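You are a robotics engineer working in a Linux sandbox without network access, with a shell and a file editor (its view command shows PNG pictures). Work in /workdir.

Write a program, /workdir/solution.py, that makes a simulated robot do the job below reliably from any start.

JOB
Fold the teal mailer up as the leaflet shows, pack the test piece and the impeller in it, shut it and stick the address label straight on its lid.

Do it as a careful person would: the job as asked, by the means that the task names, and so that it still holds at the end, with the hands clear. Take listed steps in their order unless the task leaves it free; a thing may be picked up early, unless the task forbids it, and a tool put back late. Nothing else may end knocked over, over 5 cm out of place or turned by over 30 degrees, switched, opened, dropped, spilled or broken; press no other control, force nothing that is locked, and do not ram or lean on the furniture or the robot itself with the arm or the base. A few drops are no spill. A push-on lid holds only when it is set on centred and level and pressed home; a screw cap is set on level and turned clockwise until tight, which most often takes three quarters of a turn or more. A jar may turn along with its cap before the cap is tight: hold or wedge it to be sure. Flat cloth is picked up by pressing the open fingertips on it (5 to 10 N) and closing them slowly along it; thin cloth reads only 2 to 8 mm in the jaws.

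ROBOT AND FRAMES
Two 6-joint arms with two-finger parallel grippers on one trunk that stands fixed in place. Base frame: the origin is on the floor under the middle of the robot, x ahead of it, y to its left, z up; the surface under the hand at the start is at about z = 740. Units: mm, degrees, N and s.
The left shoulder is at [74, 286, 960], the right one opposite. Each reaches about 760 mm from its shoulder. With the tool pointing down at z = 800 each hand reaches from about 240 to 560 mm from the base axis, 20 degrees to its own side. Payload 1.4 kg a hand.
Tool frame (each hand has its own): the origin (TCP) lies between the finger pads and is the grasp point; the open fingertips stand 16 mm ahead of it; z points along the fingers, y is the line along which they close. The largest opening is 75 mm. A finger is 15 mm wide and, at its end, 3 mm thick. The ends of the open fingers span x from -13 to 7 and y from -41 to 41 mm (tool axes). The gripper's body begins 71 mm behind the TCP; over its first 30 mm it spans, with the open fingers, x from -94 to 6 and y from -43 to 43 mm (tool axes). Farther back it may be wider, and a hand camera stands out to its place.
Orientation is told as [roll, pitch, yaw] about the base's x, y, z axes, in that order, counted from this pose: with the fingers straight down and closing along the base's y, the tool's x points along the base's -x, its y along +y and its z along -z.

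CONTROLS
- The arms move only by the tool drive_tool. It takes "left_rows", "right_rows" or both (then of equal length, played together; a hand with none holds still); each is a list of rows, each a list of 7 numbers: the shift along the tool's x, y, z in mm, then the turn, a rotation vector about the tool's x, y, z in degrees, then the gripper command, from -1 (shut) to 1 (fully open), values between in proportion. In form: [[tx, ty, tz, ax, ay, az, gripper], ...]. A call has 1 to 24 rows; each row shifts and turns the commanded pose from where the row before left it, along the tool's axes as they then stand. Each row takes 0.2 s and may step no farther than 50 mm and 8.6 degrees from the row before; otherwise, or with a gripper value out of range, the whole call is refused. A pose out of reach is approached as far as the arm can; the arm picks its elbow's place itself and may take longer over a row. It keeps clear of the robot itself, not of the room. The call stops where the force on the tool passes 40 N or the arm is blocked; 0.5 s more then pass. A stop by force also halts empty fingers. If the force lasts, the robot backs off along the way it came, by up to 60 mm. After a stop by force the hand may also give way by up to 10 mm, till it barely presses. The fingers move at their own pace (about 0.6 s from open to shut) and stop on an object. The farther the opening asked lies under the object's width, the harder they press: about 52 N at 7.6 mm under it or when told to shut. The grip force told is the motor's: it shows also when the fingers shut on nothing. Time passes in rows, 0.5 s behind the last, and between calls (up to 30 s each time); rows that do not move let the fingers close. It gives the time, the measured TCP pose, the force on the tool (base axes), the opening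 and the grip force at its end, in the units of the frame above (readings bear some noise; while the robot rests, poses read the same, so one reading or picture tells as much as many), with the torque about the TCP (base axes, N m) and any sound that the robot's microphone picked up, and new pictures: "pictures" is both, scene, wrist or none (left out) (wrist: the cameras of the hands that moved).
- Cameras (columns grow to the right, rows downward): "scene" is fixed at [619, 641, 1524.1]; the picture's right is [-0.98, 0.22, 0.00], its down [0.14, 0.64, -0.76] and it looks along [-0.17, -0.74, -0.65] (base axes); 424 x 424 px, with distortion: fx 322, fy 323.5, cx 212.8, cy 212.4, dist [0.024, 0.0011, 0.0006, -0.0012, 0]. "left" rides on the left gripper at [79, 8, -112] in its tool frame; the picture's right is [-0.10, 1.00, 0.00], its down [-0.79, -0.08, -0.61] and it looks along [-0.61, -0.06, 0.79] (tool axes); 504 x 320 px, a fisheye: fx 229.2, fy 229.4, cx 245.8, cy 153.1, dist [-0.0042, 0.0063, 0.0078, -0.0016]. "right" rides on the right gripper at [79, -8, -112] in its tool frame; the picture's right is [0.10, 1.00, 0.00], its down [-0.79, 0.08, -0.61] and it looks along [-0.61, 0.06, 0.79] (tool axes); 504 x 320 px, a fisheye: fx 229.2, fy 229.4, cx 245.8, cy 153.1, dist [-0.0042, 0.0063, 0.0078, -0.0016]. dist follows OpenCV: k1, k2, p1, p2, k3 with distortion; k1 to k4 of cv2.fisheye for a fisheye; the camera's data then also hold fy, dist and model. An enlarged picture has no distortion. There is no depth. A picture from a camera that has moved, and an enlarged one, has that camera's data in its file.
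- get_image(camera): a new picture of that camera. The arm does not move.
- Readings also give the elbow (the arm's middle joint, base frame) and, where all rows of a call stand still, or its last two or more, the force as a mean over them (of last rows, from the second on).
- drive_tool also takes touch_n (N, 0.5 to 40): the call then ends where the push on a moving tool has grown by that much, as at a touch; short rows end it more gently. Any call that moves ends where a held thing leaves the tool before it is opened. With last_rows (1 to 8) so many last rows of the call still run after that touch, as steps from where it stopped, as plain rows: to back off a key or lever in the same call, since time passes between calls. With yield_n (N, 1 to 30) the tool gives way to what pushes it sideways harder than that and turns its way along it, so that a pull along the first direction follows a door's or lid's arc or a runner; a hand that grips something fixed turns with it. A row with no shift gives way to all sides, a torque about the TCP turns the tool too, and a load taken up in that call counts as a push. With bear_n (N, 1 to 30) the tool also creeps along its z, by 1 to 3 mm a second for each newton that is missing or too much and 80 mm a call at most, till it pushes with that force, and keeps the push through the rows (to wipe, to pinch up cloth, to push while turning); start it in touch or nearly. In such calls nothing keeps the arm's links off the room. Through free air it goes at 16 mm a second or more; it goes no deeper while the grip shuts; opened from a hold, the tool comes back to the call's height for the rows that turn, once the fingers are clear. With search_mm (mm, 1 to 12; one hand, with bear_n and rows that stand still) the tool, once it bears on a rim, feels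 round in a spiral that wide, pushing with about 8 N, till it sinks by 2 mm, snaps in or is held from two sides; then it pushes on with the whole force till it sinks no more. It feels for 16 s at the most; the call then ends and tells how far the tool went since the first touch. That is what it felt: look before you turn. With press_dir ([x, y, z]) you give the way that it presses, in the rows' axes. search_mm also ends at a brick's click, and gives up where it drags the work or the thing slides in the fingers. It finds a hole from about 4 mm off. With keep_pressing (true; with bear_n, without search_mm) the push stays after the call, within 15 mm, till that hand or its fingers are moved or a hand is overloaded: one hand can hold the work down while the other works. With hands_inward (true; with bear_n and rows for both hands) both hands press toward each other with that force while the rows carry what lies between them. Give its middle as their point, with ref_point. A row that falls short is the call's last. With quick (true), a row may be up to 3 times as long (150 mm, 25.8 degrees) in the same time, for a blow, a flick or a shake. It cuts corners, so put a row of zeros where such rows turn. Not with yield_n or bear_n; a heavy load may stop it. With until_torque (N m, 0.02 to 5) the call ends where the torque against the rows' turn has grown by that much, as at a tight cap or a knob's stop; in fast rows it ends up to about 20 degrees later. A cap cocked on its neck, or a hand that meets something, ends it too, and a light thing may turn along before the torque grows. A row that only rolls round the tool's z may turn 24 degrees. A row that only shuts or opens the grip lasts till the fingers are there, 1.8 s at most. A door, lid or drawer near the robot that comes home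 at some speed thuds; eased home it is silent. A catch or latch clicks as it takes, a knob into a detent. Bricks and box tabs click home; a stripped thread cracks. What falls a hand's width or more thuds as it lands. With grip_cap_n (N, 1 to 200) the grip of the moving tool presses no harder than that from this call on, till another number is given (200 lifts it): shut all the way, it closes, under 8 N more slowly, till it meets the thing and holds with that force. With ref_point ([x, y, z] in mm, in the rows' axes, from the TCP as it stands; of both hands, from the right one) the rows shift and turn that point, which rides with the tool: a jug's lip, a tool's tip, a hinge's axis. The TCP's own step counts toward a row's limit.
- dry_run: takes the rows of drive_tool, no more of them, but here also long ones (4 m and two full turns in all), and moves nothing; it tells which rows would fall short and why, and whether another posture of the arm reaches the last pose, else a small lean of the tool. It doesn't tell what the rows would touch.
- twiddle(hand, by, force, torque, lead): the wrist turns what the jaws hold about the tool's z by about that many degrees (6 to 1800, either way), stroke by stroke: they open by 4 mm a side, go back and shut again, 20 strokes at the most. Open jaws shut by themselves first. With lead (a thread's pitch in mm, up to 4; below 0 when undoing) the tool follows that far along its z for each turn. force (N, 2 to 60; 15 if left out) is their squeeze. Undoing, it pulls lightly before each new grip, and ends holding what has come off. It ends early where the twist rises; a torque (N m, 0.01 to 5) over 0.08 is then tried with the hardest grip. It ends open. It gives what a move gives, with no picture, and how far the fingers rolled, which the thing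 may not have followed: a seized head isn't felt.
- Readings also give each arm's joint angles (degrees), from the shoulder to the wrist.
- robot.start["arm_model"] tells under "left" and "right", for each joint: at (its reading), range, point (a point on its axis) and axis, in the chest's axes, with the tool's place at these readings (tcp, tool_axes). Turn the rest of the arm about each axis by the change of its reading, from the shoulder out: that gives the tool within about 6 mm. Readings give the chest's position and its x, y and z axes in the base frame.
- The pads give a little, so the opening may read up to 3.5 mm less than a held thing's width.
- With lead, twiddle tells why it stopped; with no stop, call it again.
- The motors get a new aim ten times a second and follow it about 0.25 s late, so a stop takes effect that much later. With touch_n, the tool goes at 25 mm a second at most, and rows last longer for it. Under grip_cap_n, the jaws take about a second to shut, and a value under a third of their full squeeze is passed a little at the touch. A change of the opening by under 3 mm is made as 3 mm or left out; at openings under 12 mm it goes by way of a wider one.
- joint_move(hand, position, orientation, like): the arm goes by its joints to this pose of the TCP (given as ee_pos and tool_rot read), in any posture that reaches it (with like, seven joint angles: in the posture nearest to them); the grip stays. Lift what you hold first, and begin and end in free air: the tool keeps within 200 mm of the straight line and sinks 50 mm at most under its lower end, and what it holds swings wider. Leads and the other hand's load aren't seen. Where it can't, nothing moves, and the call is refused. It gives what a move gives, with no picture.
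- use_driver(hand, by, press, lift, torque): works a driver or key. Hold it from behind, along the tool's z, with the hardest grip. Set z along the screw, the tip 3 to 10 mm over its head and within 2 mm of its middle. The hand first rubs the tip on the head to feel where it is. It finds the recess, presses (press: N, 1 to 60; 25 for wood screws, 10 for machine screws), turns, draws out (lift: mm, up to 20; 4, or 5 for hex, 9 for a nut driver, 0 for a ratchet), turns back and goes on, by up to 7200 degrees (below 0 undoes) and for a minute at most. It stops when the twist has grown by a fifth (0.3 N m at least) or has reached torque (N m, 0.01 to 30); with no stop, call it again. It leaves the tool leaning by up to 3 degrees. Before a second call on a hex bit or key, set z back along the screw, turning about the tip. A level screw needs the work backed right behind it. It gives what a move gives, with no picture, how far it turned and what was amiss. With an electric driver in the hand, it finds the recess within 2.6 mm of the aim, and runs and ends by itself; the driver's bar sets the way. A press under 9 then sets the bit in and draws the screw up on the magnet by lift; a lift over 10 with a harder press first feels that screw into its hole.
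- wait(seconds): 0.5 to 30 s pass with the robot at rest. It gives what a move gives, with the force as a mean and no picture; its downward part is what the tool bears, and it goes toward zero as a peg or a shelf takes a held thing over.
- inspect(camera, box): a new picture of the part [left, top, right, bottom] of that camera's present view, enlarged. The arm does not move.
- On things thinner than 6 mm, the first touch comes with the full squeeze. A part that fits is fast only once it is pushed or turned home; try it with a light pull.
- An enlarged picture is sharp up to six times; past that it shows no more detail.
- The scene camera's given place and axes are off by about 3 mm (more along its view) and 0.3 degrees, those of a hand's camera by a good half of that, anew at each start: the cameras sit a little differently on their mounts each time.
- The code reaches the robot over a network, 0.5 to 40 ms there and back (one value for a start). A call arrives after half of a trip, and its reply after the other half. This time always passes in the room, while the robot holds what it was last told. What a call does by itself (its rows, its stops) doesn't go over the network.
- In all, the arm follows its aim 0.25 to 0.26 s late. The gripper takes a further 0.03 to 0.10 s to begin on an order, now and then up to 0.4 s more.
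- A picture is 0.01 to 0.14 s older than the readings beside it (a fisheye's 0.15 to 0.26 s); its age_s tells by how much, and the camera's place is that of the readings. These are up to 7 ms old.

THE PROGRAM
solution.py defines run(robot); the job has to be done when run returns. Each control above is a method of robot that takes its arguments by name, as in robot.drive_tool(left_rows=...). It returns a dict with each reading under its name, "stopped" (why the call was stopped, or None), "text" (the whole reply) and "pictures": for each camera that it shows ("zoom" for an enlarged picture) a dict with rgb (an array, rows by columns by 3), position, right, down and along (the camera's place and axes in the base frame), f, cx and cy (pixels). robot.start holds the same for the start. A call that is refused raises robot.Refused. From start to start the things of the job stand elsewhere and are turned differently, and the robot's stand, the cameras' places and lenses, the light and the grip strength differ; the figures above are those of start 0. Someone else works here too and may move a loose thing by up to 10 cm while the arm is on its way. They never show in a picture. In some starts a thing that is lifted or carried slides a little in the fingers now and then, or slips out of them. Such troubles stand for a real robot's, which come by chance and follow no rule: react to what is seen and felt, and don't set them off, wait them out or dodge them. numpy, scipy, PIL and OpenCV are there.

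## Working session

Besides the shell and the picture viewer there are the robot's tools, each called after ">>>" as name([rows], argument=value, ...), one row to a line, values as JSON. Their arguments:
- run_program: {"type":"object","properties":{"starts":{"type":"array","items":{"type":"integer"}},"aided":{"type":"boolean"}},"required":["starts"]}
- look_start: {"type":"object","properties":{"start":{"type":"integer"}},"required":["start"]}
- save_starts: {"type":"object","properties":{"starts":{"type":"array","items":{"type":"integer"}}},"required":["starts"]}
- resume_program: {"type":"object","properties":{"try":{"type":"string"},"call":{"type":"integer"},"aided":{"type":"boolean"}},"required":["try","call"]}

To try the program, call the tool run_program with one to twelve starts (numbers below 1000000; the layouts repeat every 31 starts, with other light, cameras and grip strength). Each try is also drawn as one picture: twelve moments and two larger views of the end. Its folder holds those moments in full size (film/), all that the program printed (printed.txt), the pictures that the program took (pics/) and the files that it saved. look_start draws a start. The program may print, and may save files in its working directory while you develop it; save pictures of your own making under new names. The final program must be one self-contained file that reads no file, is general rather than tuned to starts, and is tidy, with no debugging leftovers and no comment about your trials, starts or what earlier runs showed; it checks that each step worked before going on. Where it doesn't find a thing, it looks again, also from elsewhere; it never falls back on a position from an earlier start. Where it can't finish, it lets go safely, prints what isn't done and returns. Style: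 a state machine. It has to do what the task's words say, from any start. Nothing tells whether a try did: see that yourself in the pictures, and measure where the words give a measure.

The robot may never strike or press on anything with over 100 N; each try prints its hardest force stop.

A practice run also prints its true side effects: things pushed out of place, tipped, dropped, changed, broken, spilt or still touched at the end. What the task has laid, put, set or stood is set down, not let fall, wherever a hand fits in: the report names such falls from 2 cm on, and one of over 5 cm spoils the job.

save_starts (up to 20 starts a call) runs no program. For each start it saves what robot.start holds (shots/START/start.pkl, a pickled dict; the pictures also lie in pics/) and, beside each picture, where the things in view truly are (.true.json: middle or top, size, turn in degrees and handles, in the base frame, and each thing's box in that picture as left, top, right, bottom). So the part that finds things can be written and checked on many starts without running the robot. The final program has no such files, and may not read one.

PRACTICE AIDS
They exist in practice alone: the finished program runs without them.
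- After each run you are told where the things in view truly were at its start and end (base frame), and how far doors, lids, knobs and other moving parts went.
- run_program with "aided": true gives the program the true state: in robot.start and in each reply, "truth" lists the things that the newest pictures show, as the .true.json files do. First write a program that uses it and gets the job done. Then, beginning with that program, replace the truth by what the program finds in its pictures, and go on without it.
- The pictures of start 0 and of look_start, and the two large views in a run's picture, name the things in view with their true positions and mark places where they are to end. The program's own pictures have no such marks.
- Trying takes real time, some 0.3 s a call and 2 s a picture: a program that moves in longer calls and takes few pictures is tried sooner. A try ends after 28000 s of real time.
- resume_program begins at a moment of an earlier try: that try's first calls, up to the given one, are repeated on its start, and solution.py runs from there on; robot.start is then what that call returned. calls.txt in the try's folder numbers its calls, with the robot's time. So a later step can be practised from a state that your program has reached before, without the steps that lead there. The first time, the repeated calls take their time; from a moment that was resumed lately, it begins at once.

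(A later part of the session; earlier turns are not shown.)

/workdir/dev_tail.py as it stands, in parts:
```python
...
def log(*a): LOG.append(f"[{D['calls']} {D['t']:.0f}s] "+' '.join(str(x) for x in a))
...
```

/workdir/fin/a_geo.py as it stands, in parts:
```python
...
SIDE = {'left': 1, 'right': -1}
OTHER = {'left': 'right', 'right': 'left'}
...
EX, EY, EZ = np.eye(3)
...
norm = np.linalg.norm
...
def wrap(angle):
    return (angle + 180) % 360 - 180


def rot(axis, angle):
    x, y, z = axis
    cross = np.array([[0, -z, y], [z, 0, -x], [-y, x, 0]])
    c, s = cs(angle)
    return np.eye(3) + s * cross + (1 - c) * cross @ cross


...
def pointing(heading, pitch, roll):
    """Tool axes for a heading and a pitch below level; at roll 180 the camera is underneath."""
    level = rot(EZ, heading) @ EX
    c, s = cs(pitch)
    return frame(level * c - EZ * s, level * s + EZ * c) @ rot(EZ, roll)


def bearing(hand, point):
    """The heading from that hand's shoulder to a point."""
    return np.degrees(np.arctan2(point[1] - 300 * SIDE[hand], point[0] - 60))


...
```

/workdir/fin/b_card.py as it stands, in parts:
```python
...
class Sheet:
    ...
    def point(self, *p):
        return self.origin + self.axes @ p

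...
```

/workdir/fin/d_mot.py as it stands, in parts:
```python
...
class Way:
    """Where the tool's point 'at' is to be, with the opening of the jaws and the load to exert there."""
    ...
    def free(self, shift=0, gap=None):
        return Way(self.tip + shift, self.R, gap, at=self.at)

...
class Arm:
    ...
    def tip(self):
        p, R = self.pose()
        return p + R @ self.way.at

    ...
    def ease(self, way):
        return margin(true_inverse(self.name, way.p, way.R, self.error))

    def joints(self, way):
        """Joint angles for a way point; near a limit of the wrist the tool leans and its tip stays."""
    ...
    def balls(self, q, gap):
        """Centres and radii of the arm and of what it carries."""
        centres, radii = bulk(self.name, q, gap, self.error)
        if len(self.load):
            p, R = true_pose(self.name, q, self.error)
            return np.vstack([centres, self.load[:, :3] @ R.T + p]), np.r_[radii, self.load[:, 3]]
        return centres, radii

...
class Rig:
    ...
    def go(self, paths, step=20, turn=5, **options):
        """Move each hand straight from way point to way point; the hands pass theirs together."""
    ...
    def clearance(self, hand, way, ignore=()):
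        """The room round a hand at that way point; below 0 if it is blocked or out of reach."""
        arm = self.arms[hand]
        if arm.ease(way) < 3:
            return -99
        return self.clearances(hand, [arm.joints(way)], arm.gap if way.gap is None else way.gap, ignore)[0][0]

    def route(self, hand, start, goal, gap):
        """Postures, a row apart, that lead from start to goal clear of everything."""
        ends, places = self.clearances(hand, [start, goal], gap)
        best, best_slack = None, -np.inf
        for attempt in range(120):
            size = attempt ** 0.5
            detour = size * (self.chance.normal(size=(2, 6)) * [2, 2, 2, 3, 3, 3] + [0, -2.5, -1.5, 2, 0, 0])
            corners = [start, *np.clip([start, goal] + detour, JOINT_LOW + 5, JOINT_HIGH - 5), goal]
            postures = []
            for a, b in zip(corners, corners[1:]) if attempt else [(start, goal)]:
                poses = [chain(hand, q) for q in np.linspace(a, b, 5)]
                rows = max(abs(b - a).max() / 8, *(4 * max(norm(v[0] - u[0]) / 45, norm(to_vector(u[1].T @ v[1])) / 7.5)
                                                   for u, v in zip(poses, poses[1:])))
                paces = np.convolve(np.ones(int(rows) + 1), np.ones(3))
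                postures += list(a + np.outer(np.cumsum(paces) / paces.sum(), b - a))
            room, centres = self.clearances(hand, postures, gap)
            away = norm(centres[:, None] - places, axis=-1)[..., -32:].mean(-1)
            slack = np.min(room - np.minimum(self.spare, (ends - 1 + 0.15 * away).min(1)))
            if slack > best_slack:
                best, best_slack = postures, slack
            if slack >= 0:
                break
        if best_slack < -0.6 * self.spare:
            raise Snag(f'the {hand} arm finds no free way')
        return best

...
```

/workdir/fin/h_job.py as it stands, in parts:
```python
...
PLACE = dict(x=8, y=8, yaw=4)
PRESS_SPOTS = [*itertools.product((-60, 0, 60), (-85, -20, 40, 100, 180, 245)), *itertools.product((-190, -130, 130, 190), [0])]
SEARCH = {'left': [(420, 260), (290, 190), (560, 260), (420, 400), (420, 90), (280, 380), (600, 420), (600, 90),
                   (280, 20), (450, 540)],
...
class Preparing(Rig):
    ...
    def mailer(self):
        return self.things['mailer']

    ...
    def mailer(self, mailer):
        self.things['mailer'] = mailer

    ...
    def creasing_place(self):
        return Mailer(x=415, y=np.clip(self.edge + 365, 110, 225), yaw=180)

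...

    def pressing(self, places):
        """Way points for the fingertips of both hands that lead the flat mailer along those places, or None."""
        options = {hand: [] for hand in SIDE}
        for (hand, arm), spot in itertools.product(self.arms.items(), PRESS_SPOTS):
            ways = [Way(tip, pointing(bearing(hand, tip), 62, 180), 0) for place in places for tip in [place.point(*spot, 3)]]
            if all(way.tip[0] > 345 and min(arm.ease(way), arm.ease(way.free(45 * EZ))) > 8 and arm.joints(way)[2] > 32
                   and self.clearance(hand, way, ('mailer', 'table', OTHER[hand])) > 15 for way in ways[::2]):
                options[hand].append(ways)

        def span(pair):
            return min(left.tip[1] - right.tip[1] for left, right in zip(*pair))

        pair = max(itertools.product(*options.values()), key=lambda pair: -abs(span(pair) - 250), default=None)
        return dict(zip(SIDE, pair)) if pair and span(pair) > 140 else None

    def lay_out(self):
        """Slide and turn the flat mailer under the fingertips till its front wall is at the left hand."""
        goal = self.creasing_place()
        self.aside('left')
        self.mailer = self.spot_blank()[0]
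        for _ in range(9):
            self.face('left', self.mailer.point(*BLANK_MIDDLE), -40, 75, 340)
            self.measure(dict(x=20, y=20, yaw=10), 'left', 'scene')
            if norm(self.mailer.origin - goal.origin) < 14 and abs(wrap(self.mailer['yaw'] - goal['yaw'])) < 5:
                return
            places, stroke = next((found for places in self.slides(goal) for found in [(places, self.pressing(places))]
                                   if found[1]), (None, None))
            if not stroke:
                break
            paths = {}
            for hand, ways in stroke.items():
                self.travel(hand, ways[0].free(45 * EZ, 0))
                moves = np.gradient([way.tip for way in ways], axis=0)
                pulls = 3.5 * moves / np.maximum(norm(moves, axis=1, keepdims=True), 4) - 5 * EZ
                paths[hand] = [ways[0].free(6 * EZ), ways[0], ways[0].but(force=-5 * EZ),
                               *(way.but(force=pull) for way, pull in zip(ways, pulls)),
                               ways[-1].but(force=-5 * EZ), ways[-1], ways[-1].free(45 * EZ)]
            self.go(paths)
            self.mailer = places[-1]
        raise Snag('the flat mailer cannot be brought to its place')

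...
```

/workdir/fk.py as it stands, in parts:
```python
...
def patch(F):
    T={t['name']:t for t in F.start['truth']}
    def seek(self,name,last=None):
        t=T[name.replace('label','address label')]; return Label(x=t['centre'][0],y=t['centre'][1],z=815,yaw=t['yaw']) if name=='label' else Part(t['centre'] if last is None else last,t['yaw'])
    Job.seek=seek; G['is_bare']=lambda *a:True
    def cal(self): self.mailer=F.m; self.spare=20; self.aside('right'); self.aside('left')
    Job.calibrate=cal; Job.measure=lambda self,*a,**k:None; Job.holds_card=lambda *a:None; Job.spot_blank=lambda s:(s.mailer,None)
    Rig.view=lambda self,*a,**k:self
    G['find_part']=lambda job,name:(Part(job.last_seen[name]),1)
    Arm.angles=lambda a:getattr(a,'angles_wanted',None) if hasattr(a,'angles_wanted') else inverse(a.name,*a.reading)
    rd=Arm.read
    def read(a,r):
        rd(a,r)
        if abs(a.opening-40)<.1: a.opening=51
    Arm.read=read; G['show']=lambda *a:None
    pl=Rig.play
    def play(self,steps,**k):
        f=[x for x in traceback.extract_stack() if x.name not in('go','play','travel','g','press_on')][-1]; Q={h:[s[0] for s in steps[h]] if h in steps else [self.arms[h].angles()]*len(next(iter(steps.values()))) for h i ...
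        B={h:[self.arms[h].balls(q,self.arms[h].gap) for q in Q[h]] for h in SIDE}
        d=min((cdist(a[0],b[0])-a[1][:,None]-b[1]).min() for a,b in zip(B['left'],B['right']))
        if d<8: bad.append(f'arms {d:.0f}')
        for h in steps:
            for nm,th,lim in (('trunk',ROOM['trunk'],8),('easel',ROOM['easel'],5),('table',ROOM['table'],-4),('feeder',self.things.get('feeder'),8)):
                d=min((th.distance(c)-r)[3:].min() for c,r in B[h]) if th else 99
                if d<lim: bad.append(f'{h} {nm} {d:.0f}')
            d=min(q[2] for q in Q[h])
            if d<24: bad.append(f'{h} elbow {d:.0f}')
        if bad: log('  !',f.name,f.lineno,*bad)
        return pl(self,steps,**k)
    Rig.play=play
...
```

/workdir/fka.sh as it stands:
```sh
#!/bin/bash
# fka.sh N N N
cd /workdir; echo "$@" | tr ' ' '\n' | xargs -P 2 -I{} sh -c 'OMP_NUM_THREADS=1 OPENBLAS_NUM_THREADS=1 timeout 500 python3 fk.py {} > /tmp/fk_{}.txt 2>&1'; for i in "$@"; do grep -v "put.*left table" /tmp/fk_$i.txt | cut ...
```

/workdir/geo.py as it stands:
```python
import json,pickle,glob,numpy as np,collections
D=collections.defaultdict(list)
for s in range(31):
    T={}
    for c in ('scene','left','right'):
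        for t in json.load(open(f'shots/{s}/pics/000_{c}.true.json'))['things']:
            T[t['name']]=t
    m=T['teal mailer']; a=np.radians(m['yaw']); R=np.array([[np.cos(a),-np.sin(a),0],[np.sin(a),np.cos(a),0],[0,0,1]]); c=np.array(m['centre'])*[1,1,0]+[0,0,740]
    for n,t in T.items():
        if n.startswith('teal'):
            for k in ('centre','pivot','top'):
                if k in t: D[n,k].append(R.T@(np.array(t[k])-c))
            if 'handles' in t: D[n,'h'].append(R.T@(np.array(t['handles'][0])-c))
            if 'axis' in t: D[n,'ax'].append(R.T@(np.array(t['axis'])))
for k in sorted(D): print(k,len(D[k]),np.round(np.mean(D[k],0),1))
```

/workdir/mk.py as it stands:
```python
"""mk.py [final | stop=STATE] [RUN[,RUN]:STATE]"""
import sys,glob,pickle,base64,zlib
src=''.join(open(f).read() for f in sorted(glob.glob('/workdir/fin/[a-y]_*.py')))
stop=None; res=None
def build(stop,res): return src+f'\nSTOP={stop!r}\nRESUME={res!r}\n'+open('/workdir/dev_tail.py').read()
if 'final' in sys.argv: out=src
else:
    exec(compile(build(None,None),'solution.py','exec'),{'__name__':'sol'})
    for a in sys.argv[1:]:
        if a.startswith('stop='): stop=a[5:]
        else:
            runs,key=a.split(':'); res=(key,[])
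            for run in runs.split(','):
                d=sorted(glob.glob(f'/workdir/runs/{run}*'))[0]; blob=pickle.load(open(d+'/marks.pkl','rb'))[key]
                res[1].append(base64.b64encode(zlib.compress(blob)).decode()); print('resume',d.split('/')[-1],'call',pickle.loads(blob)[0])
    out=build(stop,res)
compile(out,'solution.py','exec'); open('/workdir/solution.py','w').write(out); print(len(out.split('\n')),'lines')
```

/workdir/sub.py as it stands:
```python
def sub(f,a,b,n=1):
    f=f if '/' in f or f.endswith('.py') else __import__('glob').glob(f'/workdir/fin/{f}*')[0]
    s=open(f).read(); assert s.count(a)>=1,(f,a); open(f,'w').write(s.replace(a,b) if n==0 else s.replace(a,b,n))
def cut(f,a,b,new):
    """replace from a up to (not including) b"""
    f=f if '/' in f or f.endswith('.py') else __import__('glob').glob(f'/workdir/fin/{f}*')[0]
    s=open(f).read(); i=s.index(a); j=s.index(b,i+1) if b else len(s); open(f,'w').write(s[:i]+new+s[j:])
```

>>> run_program(starts=[0,6,11], aided=true)

```text
start 0: the program ran to its end; ended at 381 s after 198 calls; force stops 0; side effects: none; picture: runs/063_start0/film.png
truly, at the start (base frame, mm): teal mailer middle [487.0, -158.0, 741.0], turned 99.0 degrees; test piece middle [434.0, 111.0, 749.0], turned 162.0 degrees; teal mailer inside top [483.0, -158.0, 743.0], turned 99.0 degrees; impeller middle [428.0, 209.0, 749.0], turned -119.0 degrees; address label middle [477.0, -477.0, 815.0], turned -125.0 degrees; teal mailer lid middle [315.0, -185.0, 741.0], turned to -0.0 degrees (shut 90.0, open 0.0); teal mailer back wall middle [400.0, -172.0, 741.0], turned to -0.0 degrees (shut 90.0, open 0.0); teal mailer left lid wing middle [331.0, -289.0, 741.0], turned to 0.0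 degrees (shut 90.0, open 0.0); teal mailer tuck flap middle [233.0, -198.0, 741.0], turned to -0.0 degrees (shut 90.0, open 0.0); teal mailer left back ear middle [420.0, -285.0, 741.0], turned to 0.0 degrees (shut 90.0, open 0.0); teal mailer right lid wing middle [298.0, -81.0, 741.0], turned to 0.0 degrees (shut 90.0, open 0.0); teal mailer right back ear middle [384.0, -58.0, 741.0], turned to 0.0 degrees (shut 90.0, open 0.0); teal mailer left outer wall middle [507.0, -281.0, 741.0], turned to -0.0 degrees (shut 90.0, open 0.0); teal mailer right inner wall middle [457.0, 34.0, 741.0], turned to 0.0 degrees (shut 90.0, open 0.0); teal mailer right wall top middle [462.0, 0.0, 741.0], turned to 0.0 degrees (shut 90.0, open 0.0); teal mailer right outer wall middle [468.0, -34.0, 741.0], turned to -0.0 degrees (shut 90.0, open 0.0)
truly, at the end (base frame, mm): teal mailer middle [444.0, 36.0, 741.0], turned -112.0 degrees; test piece middle [545.0, 380.0, 749.0], turned -81.0 degrees; teal mailer inside top [447.0, 35.0, 743.0], turned -112.0 degrees; impeller middle [423.0, 440.0, 749.0], turned -98.0 degrees; address label middle [477.0, -477.0, 815.0], turned -125.0 degrees; teal mailer front wall middle [373.0, 65.0, 765.0], turned to 49.2 degrees (shut 90.0, open 0.0); teal mailer right front ear middle [330.0, -41.0, 764.0], turned to 0.1 degrees (shut 90.0, open 0.0); teal mailer left front ear middle [417.0, 171.0, 764.0], turned to 0.1 degrees (shut 90.0, open 0.0); teal mailer right outer wall middle [397.0, -80.0, 742.0], turned to 0.1 degrees (shut 90.0, open 0.0); teal mailer lid middle [499.0, 14.0, 859.0], turned to -0.2 degrees (shut 90.0, open 0.0); teal mailer back wall middle [497.0, 15.0, 773.0], turned to 88.5 degrees (shut 90.0, open 0.0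); teal mailer right wall top middle [383.0, -112.0, 742.0], turned to 0.2 degrees (shut 90.0, open 0.0); teal mailer right lid wing middle [459.0, -84.0, 860.0], turned to 0.3 degrees (shut 90.0, open 0.0); teal mailer left outer wall middle [491.0, 152.0, 742.0], turned to 0.0 degrees (shut 90.0, open 0.0); teal mailer right back ear middle [467.0, -93.0, 771.0], turned to -32.4 degrees (shut 90.0, open 0.0); teal mailer tuck flap middle [502.0, 12.0, 942.0], turned to -1.3 degrees (shut 90.0, open 0.0)
truly, parts that move: teal mailer lid turns from 90 (shut) to 0 (open) degrees: -0 at the start, -10.4 to 0.3 on the way, -0.2 at the end; teal mailer back wall turns from 90 (shut) to 0 (open) degrees: -0 at the start, -0 to 159 on the way, 88.5 at the end; teal mailer left lid wing turns from 90 (shut) to 0 (open) degrees: 0 at the start, 0 to 0.3 on the way, 0.3 at the end; teal mailer tuck flap turns from 90 (shut) to 0 (open) degrees: -0 at the start, -2.5 to 0.3 on the way, -1.3 at the end; teal mailer left back ear turns from 90 (shut) to 0 (open) degrees: 0 at the start, -65.2 to 0.2 on the way, -65.2 at the end; teal mailer right lid wing turns from 90 (shut) to 0 (open) degrees: 0 at the start, 0 to 0.3 on the way, 0.3 at the end; teal mailer right back ear turns from 90 (shut) to 0 (open) degrees: 0 at the start, -65.2 to 0.5 on the way, -32.4 at the end; teal mailer left outer wall turns from 90 (shut) to 0 (open) degrees: -0 at the start, -0 to 1 on the way, 0 at the end

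start 6: the program ran to its end; ended at 336 s after 199 calls; force stops 4, the hardest at 40 N; side effects: none; picture: runs/063_start6/film.png
truly, at the start (base frame, mm): teal mailer middle [414.0, 79.0, 741.0], turned -43.0 degrees; test piece middle [307.0, 343.0, 749.0], turned 15.0 degrees; teal mailer inside top [416.0, 82.0, 743.0], turned -43.0 degrees; impeller middle [420.0, 390.0, 749.0], turned 79.0 degrees; address label middle [406.0, -194.0, 815.0], turned -106.0 degrees; teal mailer left inner wall middle [271.0, 210.0, 741.0], turned to 0.0 degrees (shut 90.0, open 0.0); label feeder middle [442.0, -204.0, 777.0], turned -106.0 degrees; teal mailer left wall top middle [296.0, 187.0, 741.0], turned to -0.0 degrees (shut 90.0, open 0.0); teal mailer left outer wall middle [321.0, 163.0, 741.0], turned to -0.0 degrees (shut 90.0, open 0.0); teal mailer left back ear middle [387.0, 220.0, 741.0], turned to 0.0 degrees (shut 90.0, open 0.0); teal mailer left lid wing middle [454.0, 279.0, 741.0], turned to 0.0 degrees (shut 90.0, open 0.0); teal mailer left front ear middle [270.0, 93.0, 741.0], turned to -0.0 degrees (shut 90.0, open 0.0); teal mailer back wall middle [473.0, 144.0, 741.0], turned to -0.0 degrees (shut 90.0, open 0.0); teal mailer lid middle [532.0, 207.0, 741.0], turned to -0.0 degrees (shut 90.0, open 0.0); teal mailer front wall middle [354.0, 14.0, 741.0], turned to 0.0 degrees (shut 90.0, open 0.0); teal mailer right front ear middle [440.0, -63.0, 741.0], turned to -0.0 degrees (shut 90.0, open 0.0)
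truly, at the end (base frame, mm): teal mailer middle [412.0, 177.0, 742.0], turned -122.0 degrees; test piece middle [579.0, 469.0, 749.0], turned 108.0 degrees; teal mailer inside top [415.0, 174.0, 743.0], turned -122.0 degrees; impeller middle [520.0, 561.0, 749.0], turned 109.0 degrees; address label middle [406.0, -194.0, 815.0], turned -106.0 degrees; teal mailer right lid wing middle [504.0, -5.0, 742.0], turned to 0.4 degrees (shut 90.0, open 0.0); teal mailer front wall middle [337.0, 223.0, 742.0], turned to 0.0 degrees (shut 90.0, open 0.0); teal mailer right back ear middle [424.0, 33.0, 742.0], turned to 0.3 degrees (shut 90.0, open 0.0); teal mailer left front ear middle [399.0, 320.0, 742.0], turned to 0.3 degrees (shut 90.0, open 0.0); teal mailer lid middle [560.0, 84.0, 741.0], turned to 0.0 degrees (shut 90.0, open 0.0); teal mailer back wall middle [486.0, 130.0, 742.0], turned to -0.0 degrees (shut 90.0, open 0.0); teal mailer tuck flap middle [630.0, 40.0, 742.0], turned to 0.3 degrees (shut 90.0, open 0.0); teal mailer left outer wall middle [478.0, 283.0, 742.0], turned to 0.0 degrees (shut 90.0, open 0.0); teal mailer right outer wall middle [345.0, 71.0, 742.0], turned to 0.1 degrees (shut 90.0, open 0.0); teal mailer right wall top middle [327.0, 41.0, 742.0], turned to 0.0 degrees (shut 90.0, open 0.0); teal mailer right front ear middle [277.0, 125.0, 742.0], turned to 0.4 degrees (shut 90.0, open 0.0)
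truly, parts that move: teal mailer left inner wall turns from 90 (shut) to 0 (open) degrees: 0 at the start, 0 to 0.1 on the way, 0.1 at the end; teal mailer left wall top turns from 90 (shut) to 0 (open) degrees: -0 at the start, -0.1 to 0.5 on the way, -0.1 at the end; teal mailer left outer wall turns from 90 (shut) to 0 (open) degrees: -0 at the start, -0 to 0.1 on the way, 0 at the end; teal mailer left back ear turns from 90 (shut) to 0 (open) degrees: 0 at the start, 0 to 0.3 on the way, 0.3 at the end; teal mailer left lid wing turns from 90 (shut) to 0 (open) degrees: 0 at the start, 0 to 0.3 on the way, 0.3 at the end; teal mailer left front ear turns from 90 (shut) to 0 (open) degrees: -0 at the start, -0 to 0.3 on the way, 0.3 at the end; teal mailer back wall turns from 90 (shut) to 0 (open) degrees: -0 at the start, -0.1 to -0 on the way, -0 at the end; teal mailer lid turns from 90 (shut) to 0 (open) degrees: -0 at the start, -0 to -0 on the way, 0 at the end
lay_out: stopped in row 19 (left hand): the force on the tool passed its limit at 40 N (the readings are from after the stop); the commanded pose is now the measured one
lay_out: stopped in row 8 (left hand): the force on the tool passed its limit at 40 N (the readings are from after the stop); the commanded pose is now the measured one
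lay_out: stopped in row 8 (left hand): the force on the tool passed its limit at 40 N (the readings are from after the stop); the commanded pose is now the measured one
lay_out: stopped in row 8 (left hand): the force on the tool passed its limit at 40 N (the readings are from after the stop); the commanded pose is now the measured one

start 11: the program ran to its end; ended at 418 s after 225 calls; force stops 2, the hardest at 40 N; side effects: none; picture: runs/063_start11/film.png
truly, at the start (base frame, mm): teal mailer middle [487.0, 111.0, 741.0], turned -74.0 degrees; test piece middle [302.0, 181.0, 749.0], turned 76.0 degrees; teal mailer inside top [491.0, 112.0, 743.0], turned -74.0 degrees; impeller middle [450.0, 425.0, 749.0], turned 102.0 degrees; address label middle [437.0, -255.0, 815.0], turned -125.0 degrees; teal mailer left front ear middle [373.0, 199.0, 741.0], turned to -0.0 degrees (shut 90.0, open 0.0); teal mailer left wall top middle [444.0, 265.0, 741.0], turned to 0.0 degrees (shut 90.0, open 0.0); teal mailer left inner wall middle [435.0, 298.0, 741.0], turned to 0.0 degrees (shut 90.0, open 0.0); teal mailer left outer wall middle [454.0, 232.0, 741.0], turned to -0.0 degrees (shut 90.0, open 0.0); teal mailer right front ear middle [435.0, -23.0, 741.0], turned to -0.0 degrees (shut 90.0, open 0.0); teal mailer front wall middle [403.0, 88.0, 741.0], turned to 0.0 degrees (shut 90.0, open 0.0); teal mailer left back ear middle [540.0, 245.0, 741.0], turned to 0.0 degrees (shut 90.0, open 0.0); teal mailer right outer wall middle [521.0, -9.0, 741.0], turned to -0.0 degrees (shut 90.0, open 0.0); teal mailer right wall top middle [530.0, -43.0, 741.0], turned to 0.0 degrees (shut 90.0, open 0.0); teal mailer right inner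 wall middle [539.0, -76.0, 741.0], turned to 0.0 degrees (shut 90.0, open 0.0); label feeder middle [468.0, -277.0, 777.0], turned -125.0 degrees
truly, at the end (base frame, mm): teal mailer middle [452.0, 58.0, 741.0], turned -113.0 degrees; test piece middle [576.0, 408.0, 749.0], turned -169.0 degrees; teal mailer inside top [456.0, 57.0, 743.0], turned -113.0 degrees; impeller middle [553.0, 530.0, 749.0], turned 127.0 degrees; address label middle [437.0, -255.0, 815.0], turned -125.0 degrees; teal mailer front wall middle [381.0, 88.0, 765.0], turned to 48.9 degrees (shut 90.0, open 0.0); teal mailer right front ear middle [338.0, -19.0, 764.0], turned to 0.2 degrees (shut 90.0, open 0.0); teal mailer left front ear middle [426.0, 194.0, 764.0], turned to 0.1 degrees (shut 90.0, open 0.0); teal mailer right outer wall middle [404.0, -57.0, 742.0], turned to 0.2 degrees (shut 90.0, open 0.0); teal mailer lid middle [509.0, 34.0, 859.0], turned to -0.3 degrees (shut 90.0, open 0.0); teal mailer back wall middle [506.0, 36.0, 773.0], turned to 87.4 degrees (shut 90.0, open 0.0); teal mailer right wall top middle [391.0, -89.0, 742.0], turned to 0.0 degrees (shut 90.0, open 0.0); teal mailer right lid wing middle [469.0, -63.0, 860.0], turned to 0.3 degrees (shut 90.0, open 0.0); teal mailer left outer wall middle [500.0, 174.0, 742.0], turned to 0.1 degrees (shut 90.0, open 0.0); teal mailer right back ear middle [475.0, -72.0, 771.0], turned to -31.8 degrees (shut 90.0, open 0.0); teal mailer tuck flap middle [514.0, 32.0, 942.0], turned to -1.3 degrees (shut 90.0, open 0.0)
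truly, parts that move: teal mailer left front ear turns from 90 (shut) to 0 (open) degrees: -0 at the start, -0 to 0.1 on the way, 0.1 at the end; teal mailer left wall top turns from 90 (shut) to 0 (open) degrees: 0 at the start, -0.2 to 0.2 on the way, -0.1 at the end; teal mailer left inner wall turns from 90 (shut) to 0 (open) degrees: 0 at the start, 0 to 0.2 on the way, 0.1 at the end; teal mailer left outer wall turns from 90 (shut) to 0 (open) degrees: -0 at the start, -0 to 1.1 on the way, 0.1 at the end; teal mailer right front ear turns from 90 (shut) to 0 (open) degrees: -0 at the start, -0 to 0.3 on the way, 0.2 at the end; teal mailer front wall turns from 90 (shut) to 0 (open) degrees: 0 at the start, 0 to 93.8 on the way, 48.9 at the end; teal mailer left back ear turns from 90 (shut) to 0 (open) degrees: 0 at the start, -62.7 to 0.4 on the way, -62.7 at the end; teal mailer right outer wall turns from 90 (shut) to 0 (open) degrees: -0 at the start, -0 to 2.6 on the way, 0.2 at the end
lay_out: stopped in row 7 (left hand): the force on the tool passed its limit at 40 N (the readings are from after the stop); the commanded pose is now the measured one
lay_out: stopped in row 3 (right hand): the force on the tool passed its limit at 40 N (the readings are from after the stop); the commanded pose is now the measured one
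```

```bash
cd /workdir; cat > lg.sh <<'E'
#!/bin/bash
# lg.sh RUN FROMSTATE [maxlines]
sed -n "/== $2/,\$p" $(ls -d /workdir/runs/$1* | head -1)/log.txt | grep -v "let_go" | sed 's/  */ /g; s/\[ /[/g' | cut -c1-${W:-190} | head -${3:-60}
E
chmod +x lg.sh; for s in 0 6 11; do echo "#### $s"; ./lg.sh 063_start$s lay_out 70 | grep -v "lay_out:"; done
```

```text
#### 0
[127 213s] == lay_out
[129 216s] fit [40] seen 0.99 box 487,-158,99 tilt 0 err 2.0,-5.6,0.0 
[130 216s] fit [41] seen 1.00 box 487,-158,99 tilt 0 err 1.3,-4.1,-0.0 
[134 224s] fit [42, 43] seen 0.97 box 487,-158,99 tilt 0 err 1.1,-4.1,-0.0 
[141 242s] fit [44, 45] seen 0.98 box 487,-37,131 tilt 0 err 1.2,-4.1,-0.2 
[148 260s] fit [46, 47] seen 0.99 box 471,80,170 tilt 0 err 1.4,-3.5,-0.4 
[155 274s] fit [48, 49] seen 0.97 box 434,111,175 tilt 0 err 1.3,-3.4,-0.4 
[163 288s] fit [50, 51] seen 0.96 box 424,113,177 tilt 0 err 1.1,-3.3,0.2 
[163 288s] end cpu 11 box 424,113,177 tilt 0 err 1.1,-3.3,0.2 
[163 288s] == crease_back
[166 296s] rear_up:1292 r tip [32.6 84.4 4.8] err [2.6 -0.6 1.8] push [-0.1 0.3 -18.1] gap 0.0
[166 296s] rear_up:1292 l tip [29.5 -128.4 1.1] err [-0.5 -2.4 1.1] push [0.1 0.5 -3.2] gap 40.0
[167 297s] rear_up:1294 l tip [29.1 -120.6 1.5] err [-0.9 -0.6 1.5] push [0.1 6.2 -3.5] gap 40.6
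[168 302s] rear_up:1299 l tip [27. -152.4 113.1] err [-3. -2.4 0.6] push [0.3 0.4 0.2] gap 40.0
[169 306s] take_front:1306 l tip [28.9 -80.8 28.8] err [-1.1 -5.8 -1.2] push [-0. 2.6 -1.3] gap 50.2
[170 307s] take_front:1307 l tip [30.5 -74.3 42.1] err [0.5 -1.6 3.2] push [-0.8 1.5 -1.4] gap 2.2
[171 313s] take_front:1315 l tip [29.8 65.3 137.4] err [-0.2 5. 1.2] push [-0. 0.6 -9.2] gap 2.2
[173 318s] take_front:1317 l tip [28.8 -23.8 112.6] err [-1.2 3.4 5.5] push [-0.2 0.3 -2.3] gap 2.2
[174 321s] take_front:1319 r tip [29.2 347.1 130.6] err [-0.8 2.1 0.6] push [-0.3 -1.5 -1.4] gap 0.0
[175 323s] take_front:1320 l tip [30.5 -73.3 15.3] err [0.5 1.2 1.2] push [0.4 0.1 -11.7] gap 2.2
[180 330s] fit [52, 53, 54] seen 0.92 box 425,108,177 tilt 0 err 0.6,-2.8,0.2 f=33/33 b=43/41
[182 340s] bend_back:1337 r tip [26.8 109.2 42.7] err [-3.2 -0.3 1.8] push [-0.1 -0.7 -0.3] gap 0.0
[183 345s] bend_back:1338 r tip [33.1 17.2 35.4] err [3.1 5.4 3.4] push [-0.1 -9.8 -16.5] gap 0.0
[183 345s] bend_back:1338 l tip [31.1 -77.9 15.5] err [1.1 -3.3 1.3] push [0.4 4.6 -14.9] gap 2.2
[184 346s] press_on:810 r tip [32.8 15. 34.3] err [2.8 3.3 2.3] push [-0.1 -10.8 -18.5] gap 0.0
[185 346s] press_on:810 r tip [32.8 13.8 33. ] err [2.8 2.1 1. ] push [-0.1 -11.7 -20.4] gap 0.0
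[186 347s] press_on:810 r tip [32.9 13.2 31.9] err [2.9 1.5 -0.1] push [-0. -12.1 -21.2] gap 0.0
[188 357s] bend_back:1343 r tip [30. 131. 82.3] err [0. 1.2 -1.7] push [0.2 -0.3 -0.1] gap 0.0
[188 357s] bend_back:1343 l tip [31.6 -77.8 15.5] err [1.6 -3.3 1.4] push [0.1 2.4 -10.2] gap 2.2
[193 363s] fit [55, 56, 57] seen 0.80 box 425,108,178 tilt 0 err 1.2,-2.5,-0.6 f=34/33 b=92/93 bE+=0/-32
[193 363s] end cpu 7 box 425,108,178 tilt 0 err 1.2,-2.5,-0.6 f=34/33 b=92/93 bE+=0/-32
[193 363s] == bring_round
[195 372s] bring_round:1362 l tip [29.6 -56.4 25.3] err [-0.4 -1.8 1.9] push [0.1 -0.4 -6.2] gap 2.2
[197 378s] bring_round:1367 l tip [51.4 76.1 22.3] err [0.7 -4.6 1.4] push [-2. 2.3 -7.7] gap 2.2
[198 381s] bring_round:1370 l tip [29.5 -115.3 76.2] err [-0.5 -2.1 2.2] push [1.5 4.3 -5.2] gap 40.1
[198 381s] end cpu 0 box 444,36,-112 tilt 0 err 1.0,-6.0,0.0 f=52/49 b=92/88 bE+=0/-32
#### 6
[129 214s] == lay_out
[131 217s] fit [41] seen 0.96 box 414,79,-43 tilt 0 err -0.8,-2.9,0.2 
[132 217s] fit [42] seen 1.00 box 414,79,-43 tilt 0 err -1.4,-2.6,0.3 
[136 224s] fit [43, 44] seen 0.99 box 414,79,-43 tilt 0 err -1.1,-2.4,0.3 
[143 242s] fit [45, 46] seen 0.96 box 413,109,-64 tilt 0 err -1.6,-2.4,0.3 
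[146 252s] STOP stopped in row 19 (left hand): the force on the tool passed its limit at 40 N (the readings are from after the stop); the commanded pose is now the measured one
[146 252s] stopped at {'left': array([2.7, 44.1, 99.4, 5.7, 91.5, 0.7]), 'right': array([50.9, 59.5, 67. , 22.9, 87.5, -1.2])}
[146 252s] end cpu 6 box 418,168,-93 tilt 0 err -6.6,-61.4,29.3 
[150 258s] == lay_out
[152 260s] fit [47] seen 0.98 box 418,168,-93 tilt 0 err 0.6,-2.9,-0.1 
[153 260s] fit [48] seen 0.98 box 418,168,-93 tilt 0 err -0.1,-2.7,-0.0 
[157 265s] fit [49, 50] seen 0.97 box 418,168,-93 tilt 0 err -0.2,-2.7,-0.0 
[164 280s] fit [51, 52] seen 0.98 box 402,177,-110 tilt 0 err -1.2,-2.7,-0.2 
[167 288s] STOP stopped in row 8 (left hand): the force on the tool passed its limit at 40 N (the readings are from after the stop); the commanded pose is now the measured one
[167 288s] stopped at {'left': array([10.3, 24.9, 133.7, -7.3, 91.8, 1. ]), 'right': array([35.7, 66.8, 51.8, 30.7, 88.8, -2.1])}
[167 288s] end cpu 5 box 406,176,-115 tilt 0 err -5.2,-1.7,4.8 
[171 294s] == lay_out
[173 296s] fit [53] seen 0.97 box 406,176,-115 tilt 0 err -0.3,-2.1,-0.0 
[174 296s] fit [54] seen 0.94 box 406,176,-115 tilt 0 err -0.8,-1.7,-0.1 
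[178 302s] fit [55, 56] seen 0.96 box 406,176,-115 tilt 0 err -1.0,-1.8,-0.0 
[181 310s] STOP stopped in row 8 (left hand): the force on the tool passed its limit at 40 N (the readings are from after the stop); the commanded pose is now the measured one
[181 310s] stopped at {'left': array([6.6, 16. , 147.9, -11.6, 91.7, 1.3]), 'right': array([35.2, 65.7, 53.8, 31.1, 88. , -1.7])}
[181 310s] end cpu 4 box 408,176,-117 tilt 0 err -3.0,-1.8,2.0 
[185 315s] == lay_out
[187 318s] fit [57] seen 0.94 box 408,176,-117 tilt 0 err -0.4,-2.4,-0.5 
[188 318s] fit [58] seen 0.92 box 408,176,-117 tilt 0 err -1.0,-2.0,-0.5 
[192 323s] fit [59, 60] seen 0.97 box 408,176,-117 tilt 0 err -1.0,-2.3,-0.4 
[195 331s] STOP stopped in row 8 (left hand): the force on the tool passed its limit at 40 N (the readings are from after the stop); the commanded pose is now the measured one
[195 331s] stopped at {'left': array([5.4, 17.9, 145. , -10.8, 92. , 1.4]), 'right': array([35.3, 62.7, 59.9, 27.6, 87.8, -1.8])}
[195 331s] end cpu 3 box 412,177,-122 tilt 0 err -5.0,-3.3,4.6 
#### 11
[134 226s] == lay_out
[136 229s] fit [42] seen 0.90 box 487,111,-74 tilt 0 err 2.2,0.1,-0.4 
[137 229s] fit [43] seen 0.99 box 487,111,-74 tilt 0 err 0.9,0.8,-0.4 
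[141 236s] fit [44, 45] seen 0.98 box 487,111,-74 tilt 0 err 1.0,0.9,-0.4 
[144 247s] STOP stopped in row 7 (left hand): the force on the tool passed its limit at 40 N (the readings are from after the stop); the commanded pose is now the measured one
[144 247s] stopped at {'left': array([0.2, 29.4, 126.2, -3.3, 89.7, 0. ]), 'right': array([38.8, 72.9, 39.8, 37.2, 92.2, -3.7])}
[144 247s] end cpu 4 box 483,111,-76 tilt 0 err 5.0,0.9,1.6 
[148 253s] == lay_out
[150 256s] fit [46] seen 0.92 box 483,112,-76 tilt 0 err 1.8,0.1,-0.4 
[151 256s] fit [47] seen 0.98 box 483,112,-76 tilt 0 err 0.6,0.8,-0.4 
[155 261s] fit [48, 49] seen 0.91 box 483,112,-76 tilt 0 err 0.7,0.7,-0.3 
[162 276s] fit [50, 51] seen 0.98 box 457,123,-97 tilt 0 err 0.2,0.8,0.3 
[169 291s] fit [52, 53] seen 0.95 box 439,146,-152 tilt 0 err 0.3,0.9,0.3 
[172 299s] STOP stopped in row 3 (right hand): the force on the tool passed its limit at 40 N (the readings are from after the stop); the commanded pose is now the measured one
[172 299s] stopped at {'left': array([6.7, 57. , 71.1, 26.3, 90.4, -0.1]), 'right': array([26. , 79.6, 26. , 48.7, 90.4, -4.7])}
[172 299s] end cpu 8 box 439,146,-152 tilt 0 err 0.3,0.9,0.3 
[176 304s] == lay_out
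[178 307s] fit [54] seen 0.97 box 439,146,-152 tilt 0 err 2.2,0.3,0.4 
[179 307s] fit [55] seen 0.99 box 439,146,-152 tilt 0 err 1.0,0.9,0.4 
[183 314s] fit [56, 57] seen 0.97 box 439,146,-152 tilt 0 err 1.1,1.0,0.4 
[190 330s] fit [58, 59] seen 0.93 box 413,159,-175 tilt 0 err -0.1,0.8,-0.4 
[190 330s] end cpu 5 box 413,159,-175 tilt 0 err -0.1,0.8,-0.4 
[190 330s] == crease_back
[193 338s] rear_up:1292 r tip [33.6 83.7 5.4] err [3.6 -1.3 2.4] push [-0.3 0.1 -18.7] gap 0.0
[193 338s] rear_up:1292 l tip [28.3 -125.6 -0.4] err [-1.7 0.4 -0.4] push [0.2 -0.1 -2.1] gap 40.0
[194 339s] rear_up:1294 l tip [28.4 -119.4 -0.3] err [-1.6 0.6 -0.3] push [0.3 5.8 -2.2] gap 40.5
[195 344s] rear_up:1299 l tip [27.2 -146.9 115.7] err [-2.8 3.1 3.2] push [0.4 -0.7 -0.4] gap 40.0
[196 347s] take_front:1306 l tip [24.3 -82.5 30.8] err [-5.7 -7.5 0.8] push [0.6 3.7 -1.8] gap 50.1
[197 349s] take_front:1307 l tip [25.6 -74.2 46.5] err [-4.4 -1.5 7.7] push [0.2 1.1 -1.4] gap 2.1
[198 354s] take_front:1315 l tip [25.8 66.8 141.3] err [-4.2 6.5 5.1] push [0.4 0.5 -11.7] gap 2.0
[200 359s] take_front:1317 l tip [26.1 -23.8 115.2] err [-3.9 3.3 8.1] push [0.9 -0.2 -2.3] gap 2.0
[201 362s] take_front:1319 r tip [30.7 343.6 129.2] err [0.7 -1.4 -0.8] push [0.6 0.9 0.6] gap 0.0
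[202 364s] take_front:1320 l tip [25.4 -73.7 16. ] err [-4.6 0.8 1.8] push [0.8 0.1 -11.7] gap 2.1
[207 370s] fit [60, 61, 62] seen 0.86 box 412,153,-177 tilt 0 err 0.9,1.1,0.5 f=34/33 b=42/42
[209 380s] bend_back:1337 r tip [33.4 108. 38.8] err [3.4 -1.6 -2.1] push [0.3 1.6 0.1] gap 0.0
[210 385s] bend_back:1338 r tip [33.7 20.2 33.8] err [3.7 8.5 1.8] push [-0.4 -10.5 -16.7] gap 0.0
[210 385s] bend_back:1338 l tip [25.3 -78.3 16.2] err [-4.7 -3.8 2. ] push [0.8 4.9 -15.2] gap 2.1
[211 386s] press_on:810 r tip [33.2 18.4 32.4] err [3.2 6.7 0.5] push [-0.3 -11.3 -18.5] gap 0.0
[212 386s] press_on:810 r tip [33.7 17.5 31.4] err [3.7 5.7 -0.6] push [-0.2 -12.2 -20.3] gap 0.0
[213 387s] press_on:810 r tip [33.6 16.6 29.8] err [3.6 4.8 -2.1] push [-0.1 -12.5 -21.3] gap 0.0
[215 397s] bend_back:1343 r tip [30.7 131.1 82.2] err [0.7 1.3 -1.8] push [0.2 -0.2 -0.3] gap 0.0
[215 397s] bend_back:1343 l tip [25.6 -77.9 16.1] err [-4.4 -3.3 2. ] push [0.5 2.6 -10.3] gap 2.1
[220 401s] fit [63, 64, 65] seen 0.70 box 412,151,-177 tilt 0 err 1.0,1.5,-0.4 f=34/34 b=92/93 bE+=0/-32
[220 401s] end cpu 7 box 412,151,-177 tilt 0 err 1.0,1.5,-0.4 f=34/34 b=92/93 bE+=0/-32
[220 401s] == bring_round
[222 410s] bring_round:1362 l tip [22.2 -54.3 28.1] err [-7.8 0.3 4.7] push [0.7 -0.4 -7.9] gap 2.1
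[224 416s] bring_round:1367 l tip [35.3 90.5 24.8] err [-10.1 -2.3 3.8] push [0.5 1.3 -4.2] gap 2.0
[225 418s] bring_round:1370 l tip [28.2 -110.8 78.4] err [-1.8 2.3 4.4] push [1.5 2.7 -4. ] gap 40.0
[225 418s] end cpu 0 box 452,58,-113 tilt 0 err -7.0,2.5,1.0 f=52/49 b=92/87 bE+=0/-32
```

```bash
cd /workdir; python3 - <<'E'
from sub import *
cut('h_job',"            ways = [Way(tip, pointing(bearing","                options[hand].append","""            ways = [Way(place.point(*spot, 3), pointing(10 * SIDE[hand], 89, 180), 0) for place in places]
            if all(way.tip[0] > 325 and min(arm.ease(way), arm.ease(way.free(35 * EZ))) > 8 and arm.joints(way)[2] > 42
                   and self.clearance(hand, way, ('mailer', 'table', OTHER[hand])) > 15 for way in ways[::2]):
""")
cut('h_job',"PRESS_SPOTS =","SEARCH =","""PRESS_SPOTS = [*itertools.product((-55, 0, 55), (-90, -20, 40, 100, 180, 255)), (-200, 0), (200, 0),
               *itertools.product((-115, 115), (-85, 0, 85, 180))]
""")
sub('h_job',"ways[0].free(45 * EZ, 0)","ways[0].free(35 * EZ, 0)")
sub('h_job',"ways[-1].free(45 * EZ)]\n            self.go(paths)","ways[-1].free(35 * EZ)]\n            self.go(paths, step=16)")
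sub('h_job',"< 14 and abs(wrap(self.mailer['yaw'] - goal['yaw'])) < 5","< 16 and abs(wrap(self.mailer['yaw'] - goal['yaw'])) < 6")
sub('h_job',"self.edge + 365, 110, 225","self.edge + 365, 110, 215")
E
python3 mk.py; ./fka.sh 6 11 0 3 7 8 9 29| paste -sd' ' | sed 's/--- /\n/g'
```

```text
1500 lines

6 robot 160 cpu 69 calls 75 [56 128s] PRINT lay_out: the flat mailer cannot be brought to its place [62 137s] PRINT lay_out: the flat mailer cannot be brought to its place [67 147s] PRINT lay_out: the flat mailer cannot be brought to its place [72 156s] PRINT lay_out: the flat mailer cannot be brought to its place 
11 robot 167 cpu 14 calls 63 [29 68s]   ! lay_out 1231 arms -9 [30 70s]   ! lay_out 1231 arms -2 
0 robot 163 cpu 14 calls 59 
3 robot 170 cpu 18 calls 63 
7 robot 154 cpu 16 calls 59 
8 robot 154 cpu 10 calls 58 [25 55s]   ! lay_out 1231 arms -23 [26 58s]   ! lay_out 1231 arms -12 
9 robot 170 cpu 12 calls 63 
29 robot 154 cpu 15 calls 56
```

```bash
cd /workdir; python3 - <<'E'
from sub import *
cut('h_job',"    def pressing(self","    def lay_out",'''    def pressing(self, places):
        """Way points for the fingertips of both hands that lead the flat mailer along those places, or None."""
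        options = {hand: [] for hand in SIDE}
        for (hand, arm), spot in itertools.product(self.arms.items(), PRESS_SPOTS):
            tips = np.array([place.point(*spot, 3) for place in places])
            outward = np.diff(tips, axis=0) @ rot(EZ, bearing(hand, tips[3])) @ EX
            # A leaning fingertip digs in when it is pushed forward.
            for R in [pointing(10 * SIDE[hand], 89, 180), pointing(bearing(hand, tips[3]), 68, 180)][:1 + (outward.max() < 2)]:
                ways = [Way(tip, R, 0) for tip in tips]
                if all(way.tip[0] > 325 and min(arm.ease(way), arm.ease(way.free(35 * EZ))) > 8 and arm.joints(way)[2] > 42
                       and self.clearance(hand, way, ('mailer', 'table', OTHER[hand])) > 15 for way in ways[::2]):
                    options[hand].append(ways)
                    break
        pairs = [(min(norm(a.tip - b.tip) for a, b in zip(*pair)), dict(zip(SIDE, pair)))
                 for pair in itertools.product(*options.values())]
        for span, stroke in sorted(pairs, key=lambda pair: abs(pair[0] - 300)):
            if span > 160 and all(self.apart(left=a, right=b) > 25 for a, b in zip(*stroke.values())):
                return stroke

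''')
sub('d_mot',"""    def route(self""","""    def apart(self, **ways):
        \"\"\"The room between the arms with the hands at those way points.\"\"\"
        (a, size_a), (b, size_b) = (arm.balls(arm.joints(ways[hand]), 0) for hand, arm in self.arms.items())
        return np.min(cdist(a, b) - size_a[:, None] - size_b)

    def route(self""")
sub('fk.py',"Job.measure=lambda self,*a,**k:None","Job.measure=lambda self,*a,**k:len(sys.argv)>2 and log('   measure',self.mailer.origin,self.mailer['yaw'])")
E
python3 mk.py; cd /workdir; for n in 6 11; do OMP_NUM_THREADS=1 python3 fk.py $n v | grep "measure\|PRINT\|!\|---" | cut -c1-100 & done; wait
```

```text
1509 lines
--- 6 robot 173 cpu 18 calls 63
[9 18s]   ! put 1148 left table -21
[17 33s]   ! put 1148 left table -21
[21 42s]    measure [414.  79. 740.] -43.0
[25 58s]    measure [410.2 135.2 740. ] -83.0
[29 69s]    measure [422.2 179.6 740. ] -123.0
[33 82s]    measure [465.  214.5 740. ] -180.0
[37 92s]    measure [415. 215. 740.] -180.0
[50 130s]    measure [415. 215. 740.] -180.0
[58 157s]    measure [415. 215. 740.] -180.0
--- 11 robot 158 cpu 19 calls 59
[9 19s]   ! put 1148 left table -21
[17 34s]   ! put 1148 left table -21
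[21 44s]    measure [487. 111. 740.] -74.0
[25 58s]    measure [456.5 133.1 740. ] -114.0
[29 67s]    measure [456.8 148.2 740. ] -147.0
[33 78s]    measure [415.  171.2 740. ] -180.0
[46 115s]    measure [415.  171.2 740. ] -180.0
[54 144s]    measure [415.  171.2 740. ] -180.0
```

```bash
cd /workdir; grep -n "def frame" -A4 geo.py; cat src/mot3.py | sed -n 1,116p | cut -c1-220 | grep -n "def go\|def swing\|def trim\|class P" -A14 | head -80; cat src/box.py | head -34 | cut -c1-200
```

```text
10:class P:
11-    def __init__(s,p,R,g=None,F=(0,0,0),at=(1,0,16),T=(0,0,0)):
12-        s.R=R; s.at=np.array(at,float); s.tip=np.array(p,float); s.p=s.tip-R@s.at; s.g=g; s.F=np.array(F,float); s.T=np.array(T,float)
13-    def wrench(s): return np.r_[s.F/1000,np.cross(s.R@s.at,s.F)/1000+s.T]
14-    def but(s,shift=(0,0,0),**k): return P(**{**dict(p=s.tip+shift,R=s.R,g=None,F=s.F,at=s.at,T=s.T),**k})
15-    def free(s,shift=(0,0,0),g=None): return P(s.tip+shift,s.R,g,at=s.at)
16-def tfk(h,q,x):
17-    p,R=fk(h,q+x[:6]); b=np.array([60,300*SIDE[h],900.]); Rb=rv(x[9:12]); return Rb@(p-b)+b+x[6:9],Rb@R
18-def tik(h,p,R,x):
19-    b=np.array([60,300*SIDE[h],900.]); Rb=rv(x[9:12]); q=ik(h,Rb.T@(p-b-x[6:9])+b,Rb.T@R)
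20-    return None if q is None else q-x[:6]
21-class Bot:
22-    def __init__(s,robot,cal):
23-        s.x={h:np.array(cal[h]) for h in SIDE}
24-        s.robot=robot; s.r=robot.start; s.calls=0; s.truth={}
--
63:    def swing(s,**to):
64-        Q={h:(s.joints(h,s.des[h]),s.joints(h,w)) for h,w in to.items()}
65-        for h,w in to.items():
66-            if w.g is not None: s.gap[h]=w.g
67-        m=1
68-        for h,(a,c) in Q.items():
69-            T=[fk(h,a+(c-a)*f) for f in np.linspace(0,1,9)]
70-            m=max(m,int(np.ceil(8*max(max(np.linalg.norm(u[0]-v[0])/45,np.linalg.norm(vr(u[1].T@v[1]))/7.5) for u,v in zip(T,T[1:])))))
71-        seq={h:[(s.aim(h,a+(c-a)*(k+1)/m,a+(c-a)*k/m,np.zeros(6)),s.gap[h]) for k in range(m)] for h,(a,c) in Q.items()}
72-        s.des.update(to); return s.play(seq,{})
73:    def go(s,step=20,turn=5,kw={},df=5,**paths):
74-        seq={h:[] for h in paths}
75-        for i in range(max(len(v) for v in paths.values())):
76-            tg={h:v[min(i,len(v)-1)] for h,v in paths.items()}; cur=s.des
77-            m=max(1,*[int(np.ceil(max(np.linalg.norm(tg[h].p-cur[h].p)/step,np.linalg.norm(vr(cur[h].R.T@tg[h].R))/turn+np.linalg.norm(tg[h].F-cur[h].F)/df+np.linalg.norm(tg[h].T-cur[h].T))-1e-6)) for h in paths])
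78-            for h in paths:
79-                a,t=cur[h],tg[h]; qp=s.joints(h,a); a0=a.p+a.R@t.at; g0=s.gap[h]
80-                if t.g is not None: s.gap[h]=t.g
81-                for k in range(1,m+1):
82-                    f=k/m; q=s.joints(h,P(a0+(t.tip-a0)*f,a.R@rv(vr(a.R.T@t.R)*f),at=t.at))
83-                    seq[h].append((s.aim(h,q,qp,a.wrench()*(1-f)+t.wrench()*f),s.gap[h])); qp=q
84-                s.des[h]=t
85-        return s.play(seq,kw)
86-    def play(s,seq,kw):
87-        N=len(next(iter(seq.values())))
--
110:    def trim(s,h,n,target=None,limit=30,times=3,tol=.7):
111-        """Raise the push along n until the tip has got to where it should be."""
112-        for _ in range(times):
113-            w=s.des[h]; goal=w.tip if target is None else target(); e=n@(goal-s.tip(h))
114-            if abs(e)<tol: break
115-            f=np.clip(1.2*e/(n@s.give(h)@n),-n@w.F,limit-n@w.F)
116-            s.go(**{h:[w.but(F=w.F+f*n)]})
def _panels():
    out={'floor':(None,None,None,[(-93.3,-56.5),(93.3,-56.5),(93.3,56.5),(-93.3,56.5)]),
     'front':('floor',(0,-56.5),-EX,[(-91,-120.5),(-11,-120.5),(-9.5,-115),(-5.5,-111),(0,-109.5),(5.5,-111),(9.5,-115),(11,-120.5),(91,-120.5),(91,-56.5),(-91,-56.5)]),
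     'back':('floor',(0,56.5),EX,[(-91,56.5),(91,56.5),(91,119.5),(-91,119.5)]),
     'lid':('back',(0,119.5),EX,[(-83.5,119.5),(83.5,119.5),(83.5,229),(-83.5,229)]),
     'flap':('lid',(0,229),EX,[(-78,229),(78,229),(78,265.5),(76.4,273.7),(71.9,280.7),(64.5,285.9),(56,287.6),(-56,287.6),(-64.5,285.9),(-71.9,280.7),(-76.4,273.7),(-78,265.5)])}
    ear=[(90,60),(139.5,60),(143.3,64),(143.3,102),(119,116),(90,118.3)]
    for s,n in ((1,'+'),(-1,'-')):
        for name,parent,x,poly in (('fear','front',90,[(x,-y) for x,y in ear[::-1]]),('bear','back',90,ear),
            ('outer','floor',93.3,[(93.3,-58.4),(156.3,-58.4),(156.3,58.4),(93.3,58.4)]),
            ('top','outer'+n,156.3,[(156.3,-56),(163.1,-54),(163.1,54),(156.3,56)]),
            ('inner','top'+n,163.1,[(163.1,-54),(225.5,-51),(225.5,51),(163.1,54)]),
            ('wing','lid',82.2,[(82.2,123),(95,125.4),(100.3,127.8),(109.5,134.2),(118.5,143.1),(130,158.3),(137,169.5),(137,204.5),(82.2,224)])):
            out[name+n]=(parent,(s*x,0),-s*EY,[(s*x,y) for x,y in poly[::s]])
    return out
PANELS=_panels(); SIGN={1:'+',-1:'-'}
class Box:
    def __init__(s,c,yaw): s.c=np.array([c[0],c[1],TABLE]); s.yaw=yaw; s.a={k:0. for k in PANELS if k!='floor'}
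    @property
    def M(s): return rot(EZ,s.yaw)
    def W(s,*p): return s.c+s.M@np.array(p,float)
    def frame(s,name,**a):
        if name=='floor': return s.M,s.c
        parent,at,axis,_=PANELS[name]; R,t=s.frame(parent,**a); at=np.array([*at,1.5]); Q=rot(axis,a.get(name,s.a[name]))
        return R@Q,t+R@(at-Q@at)
def moment(angle,length): return .0065*length/182*min(angle,max(13,.48*angle))
def box_gap(m,pts,skip=()):
    """Distance from each point to each panel."""
    out={}
    for k,(_,_,_,poly) in PANELS.items():
        if k in skip: continue
        R,t=m.frame(k); p=(pts-t)@R; A=cv2.convexHull(np.array(poly,'f4'))[:,0]; E=np.roll(A,-1,0)-A; N=np.stack([E[:,1],-E[:,0]],1); N/=np.linalg.norm(N,axis=1)[:,None]
        d=np.maximum((p[:,:2]@N.T-np.sum(A*N,1)).max(1),0); out[k]=np.hypot(d,p[:,2]-1.5)-1.5
    return out
```

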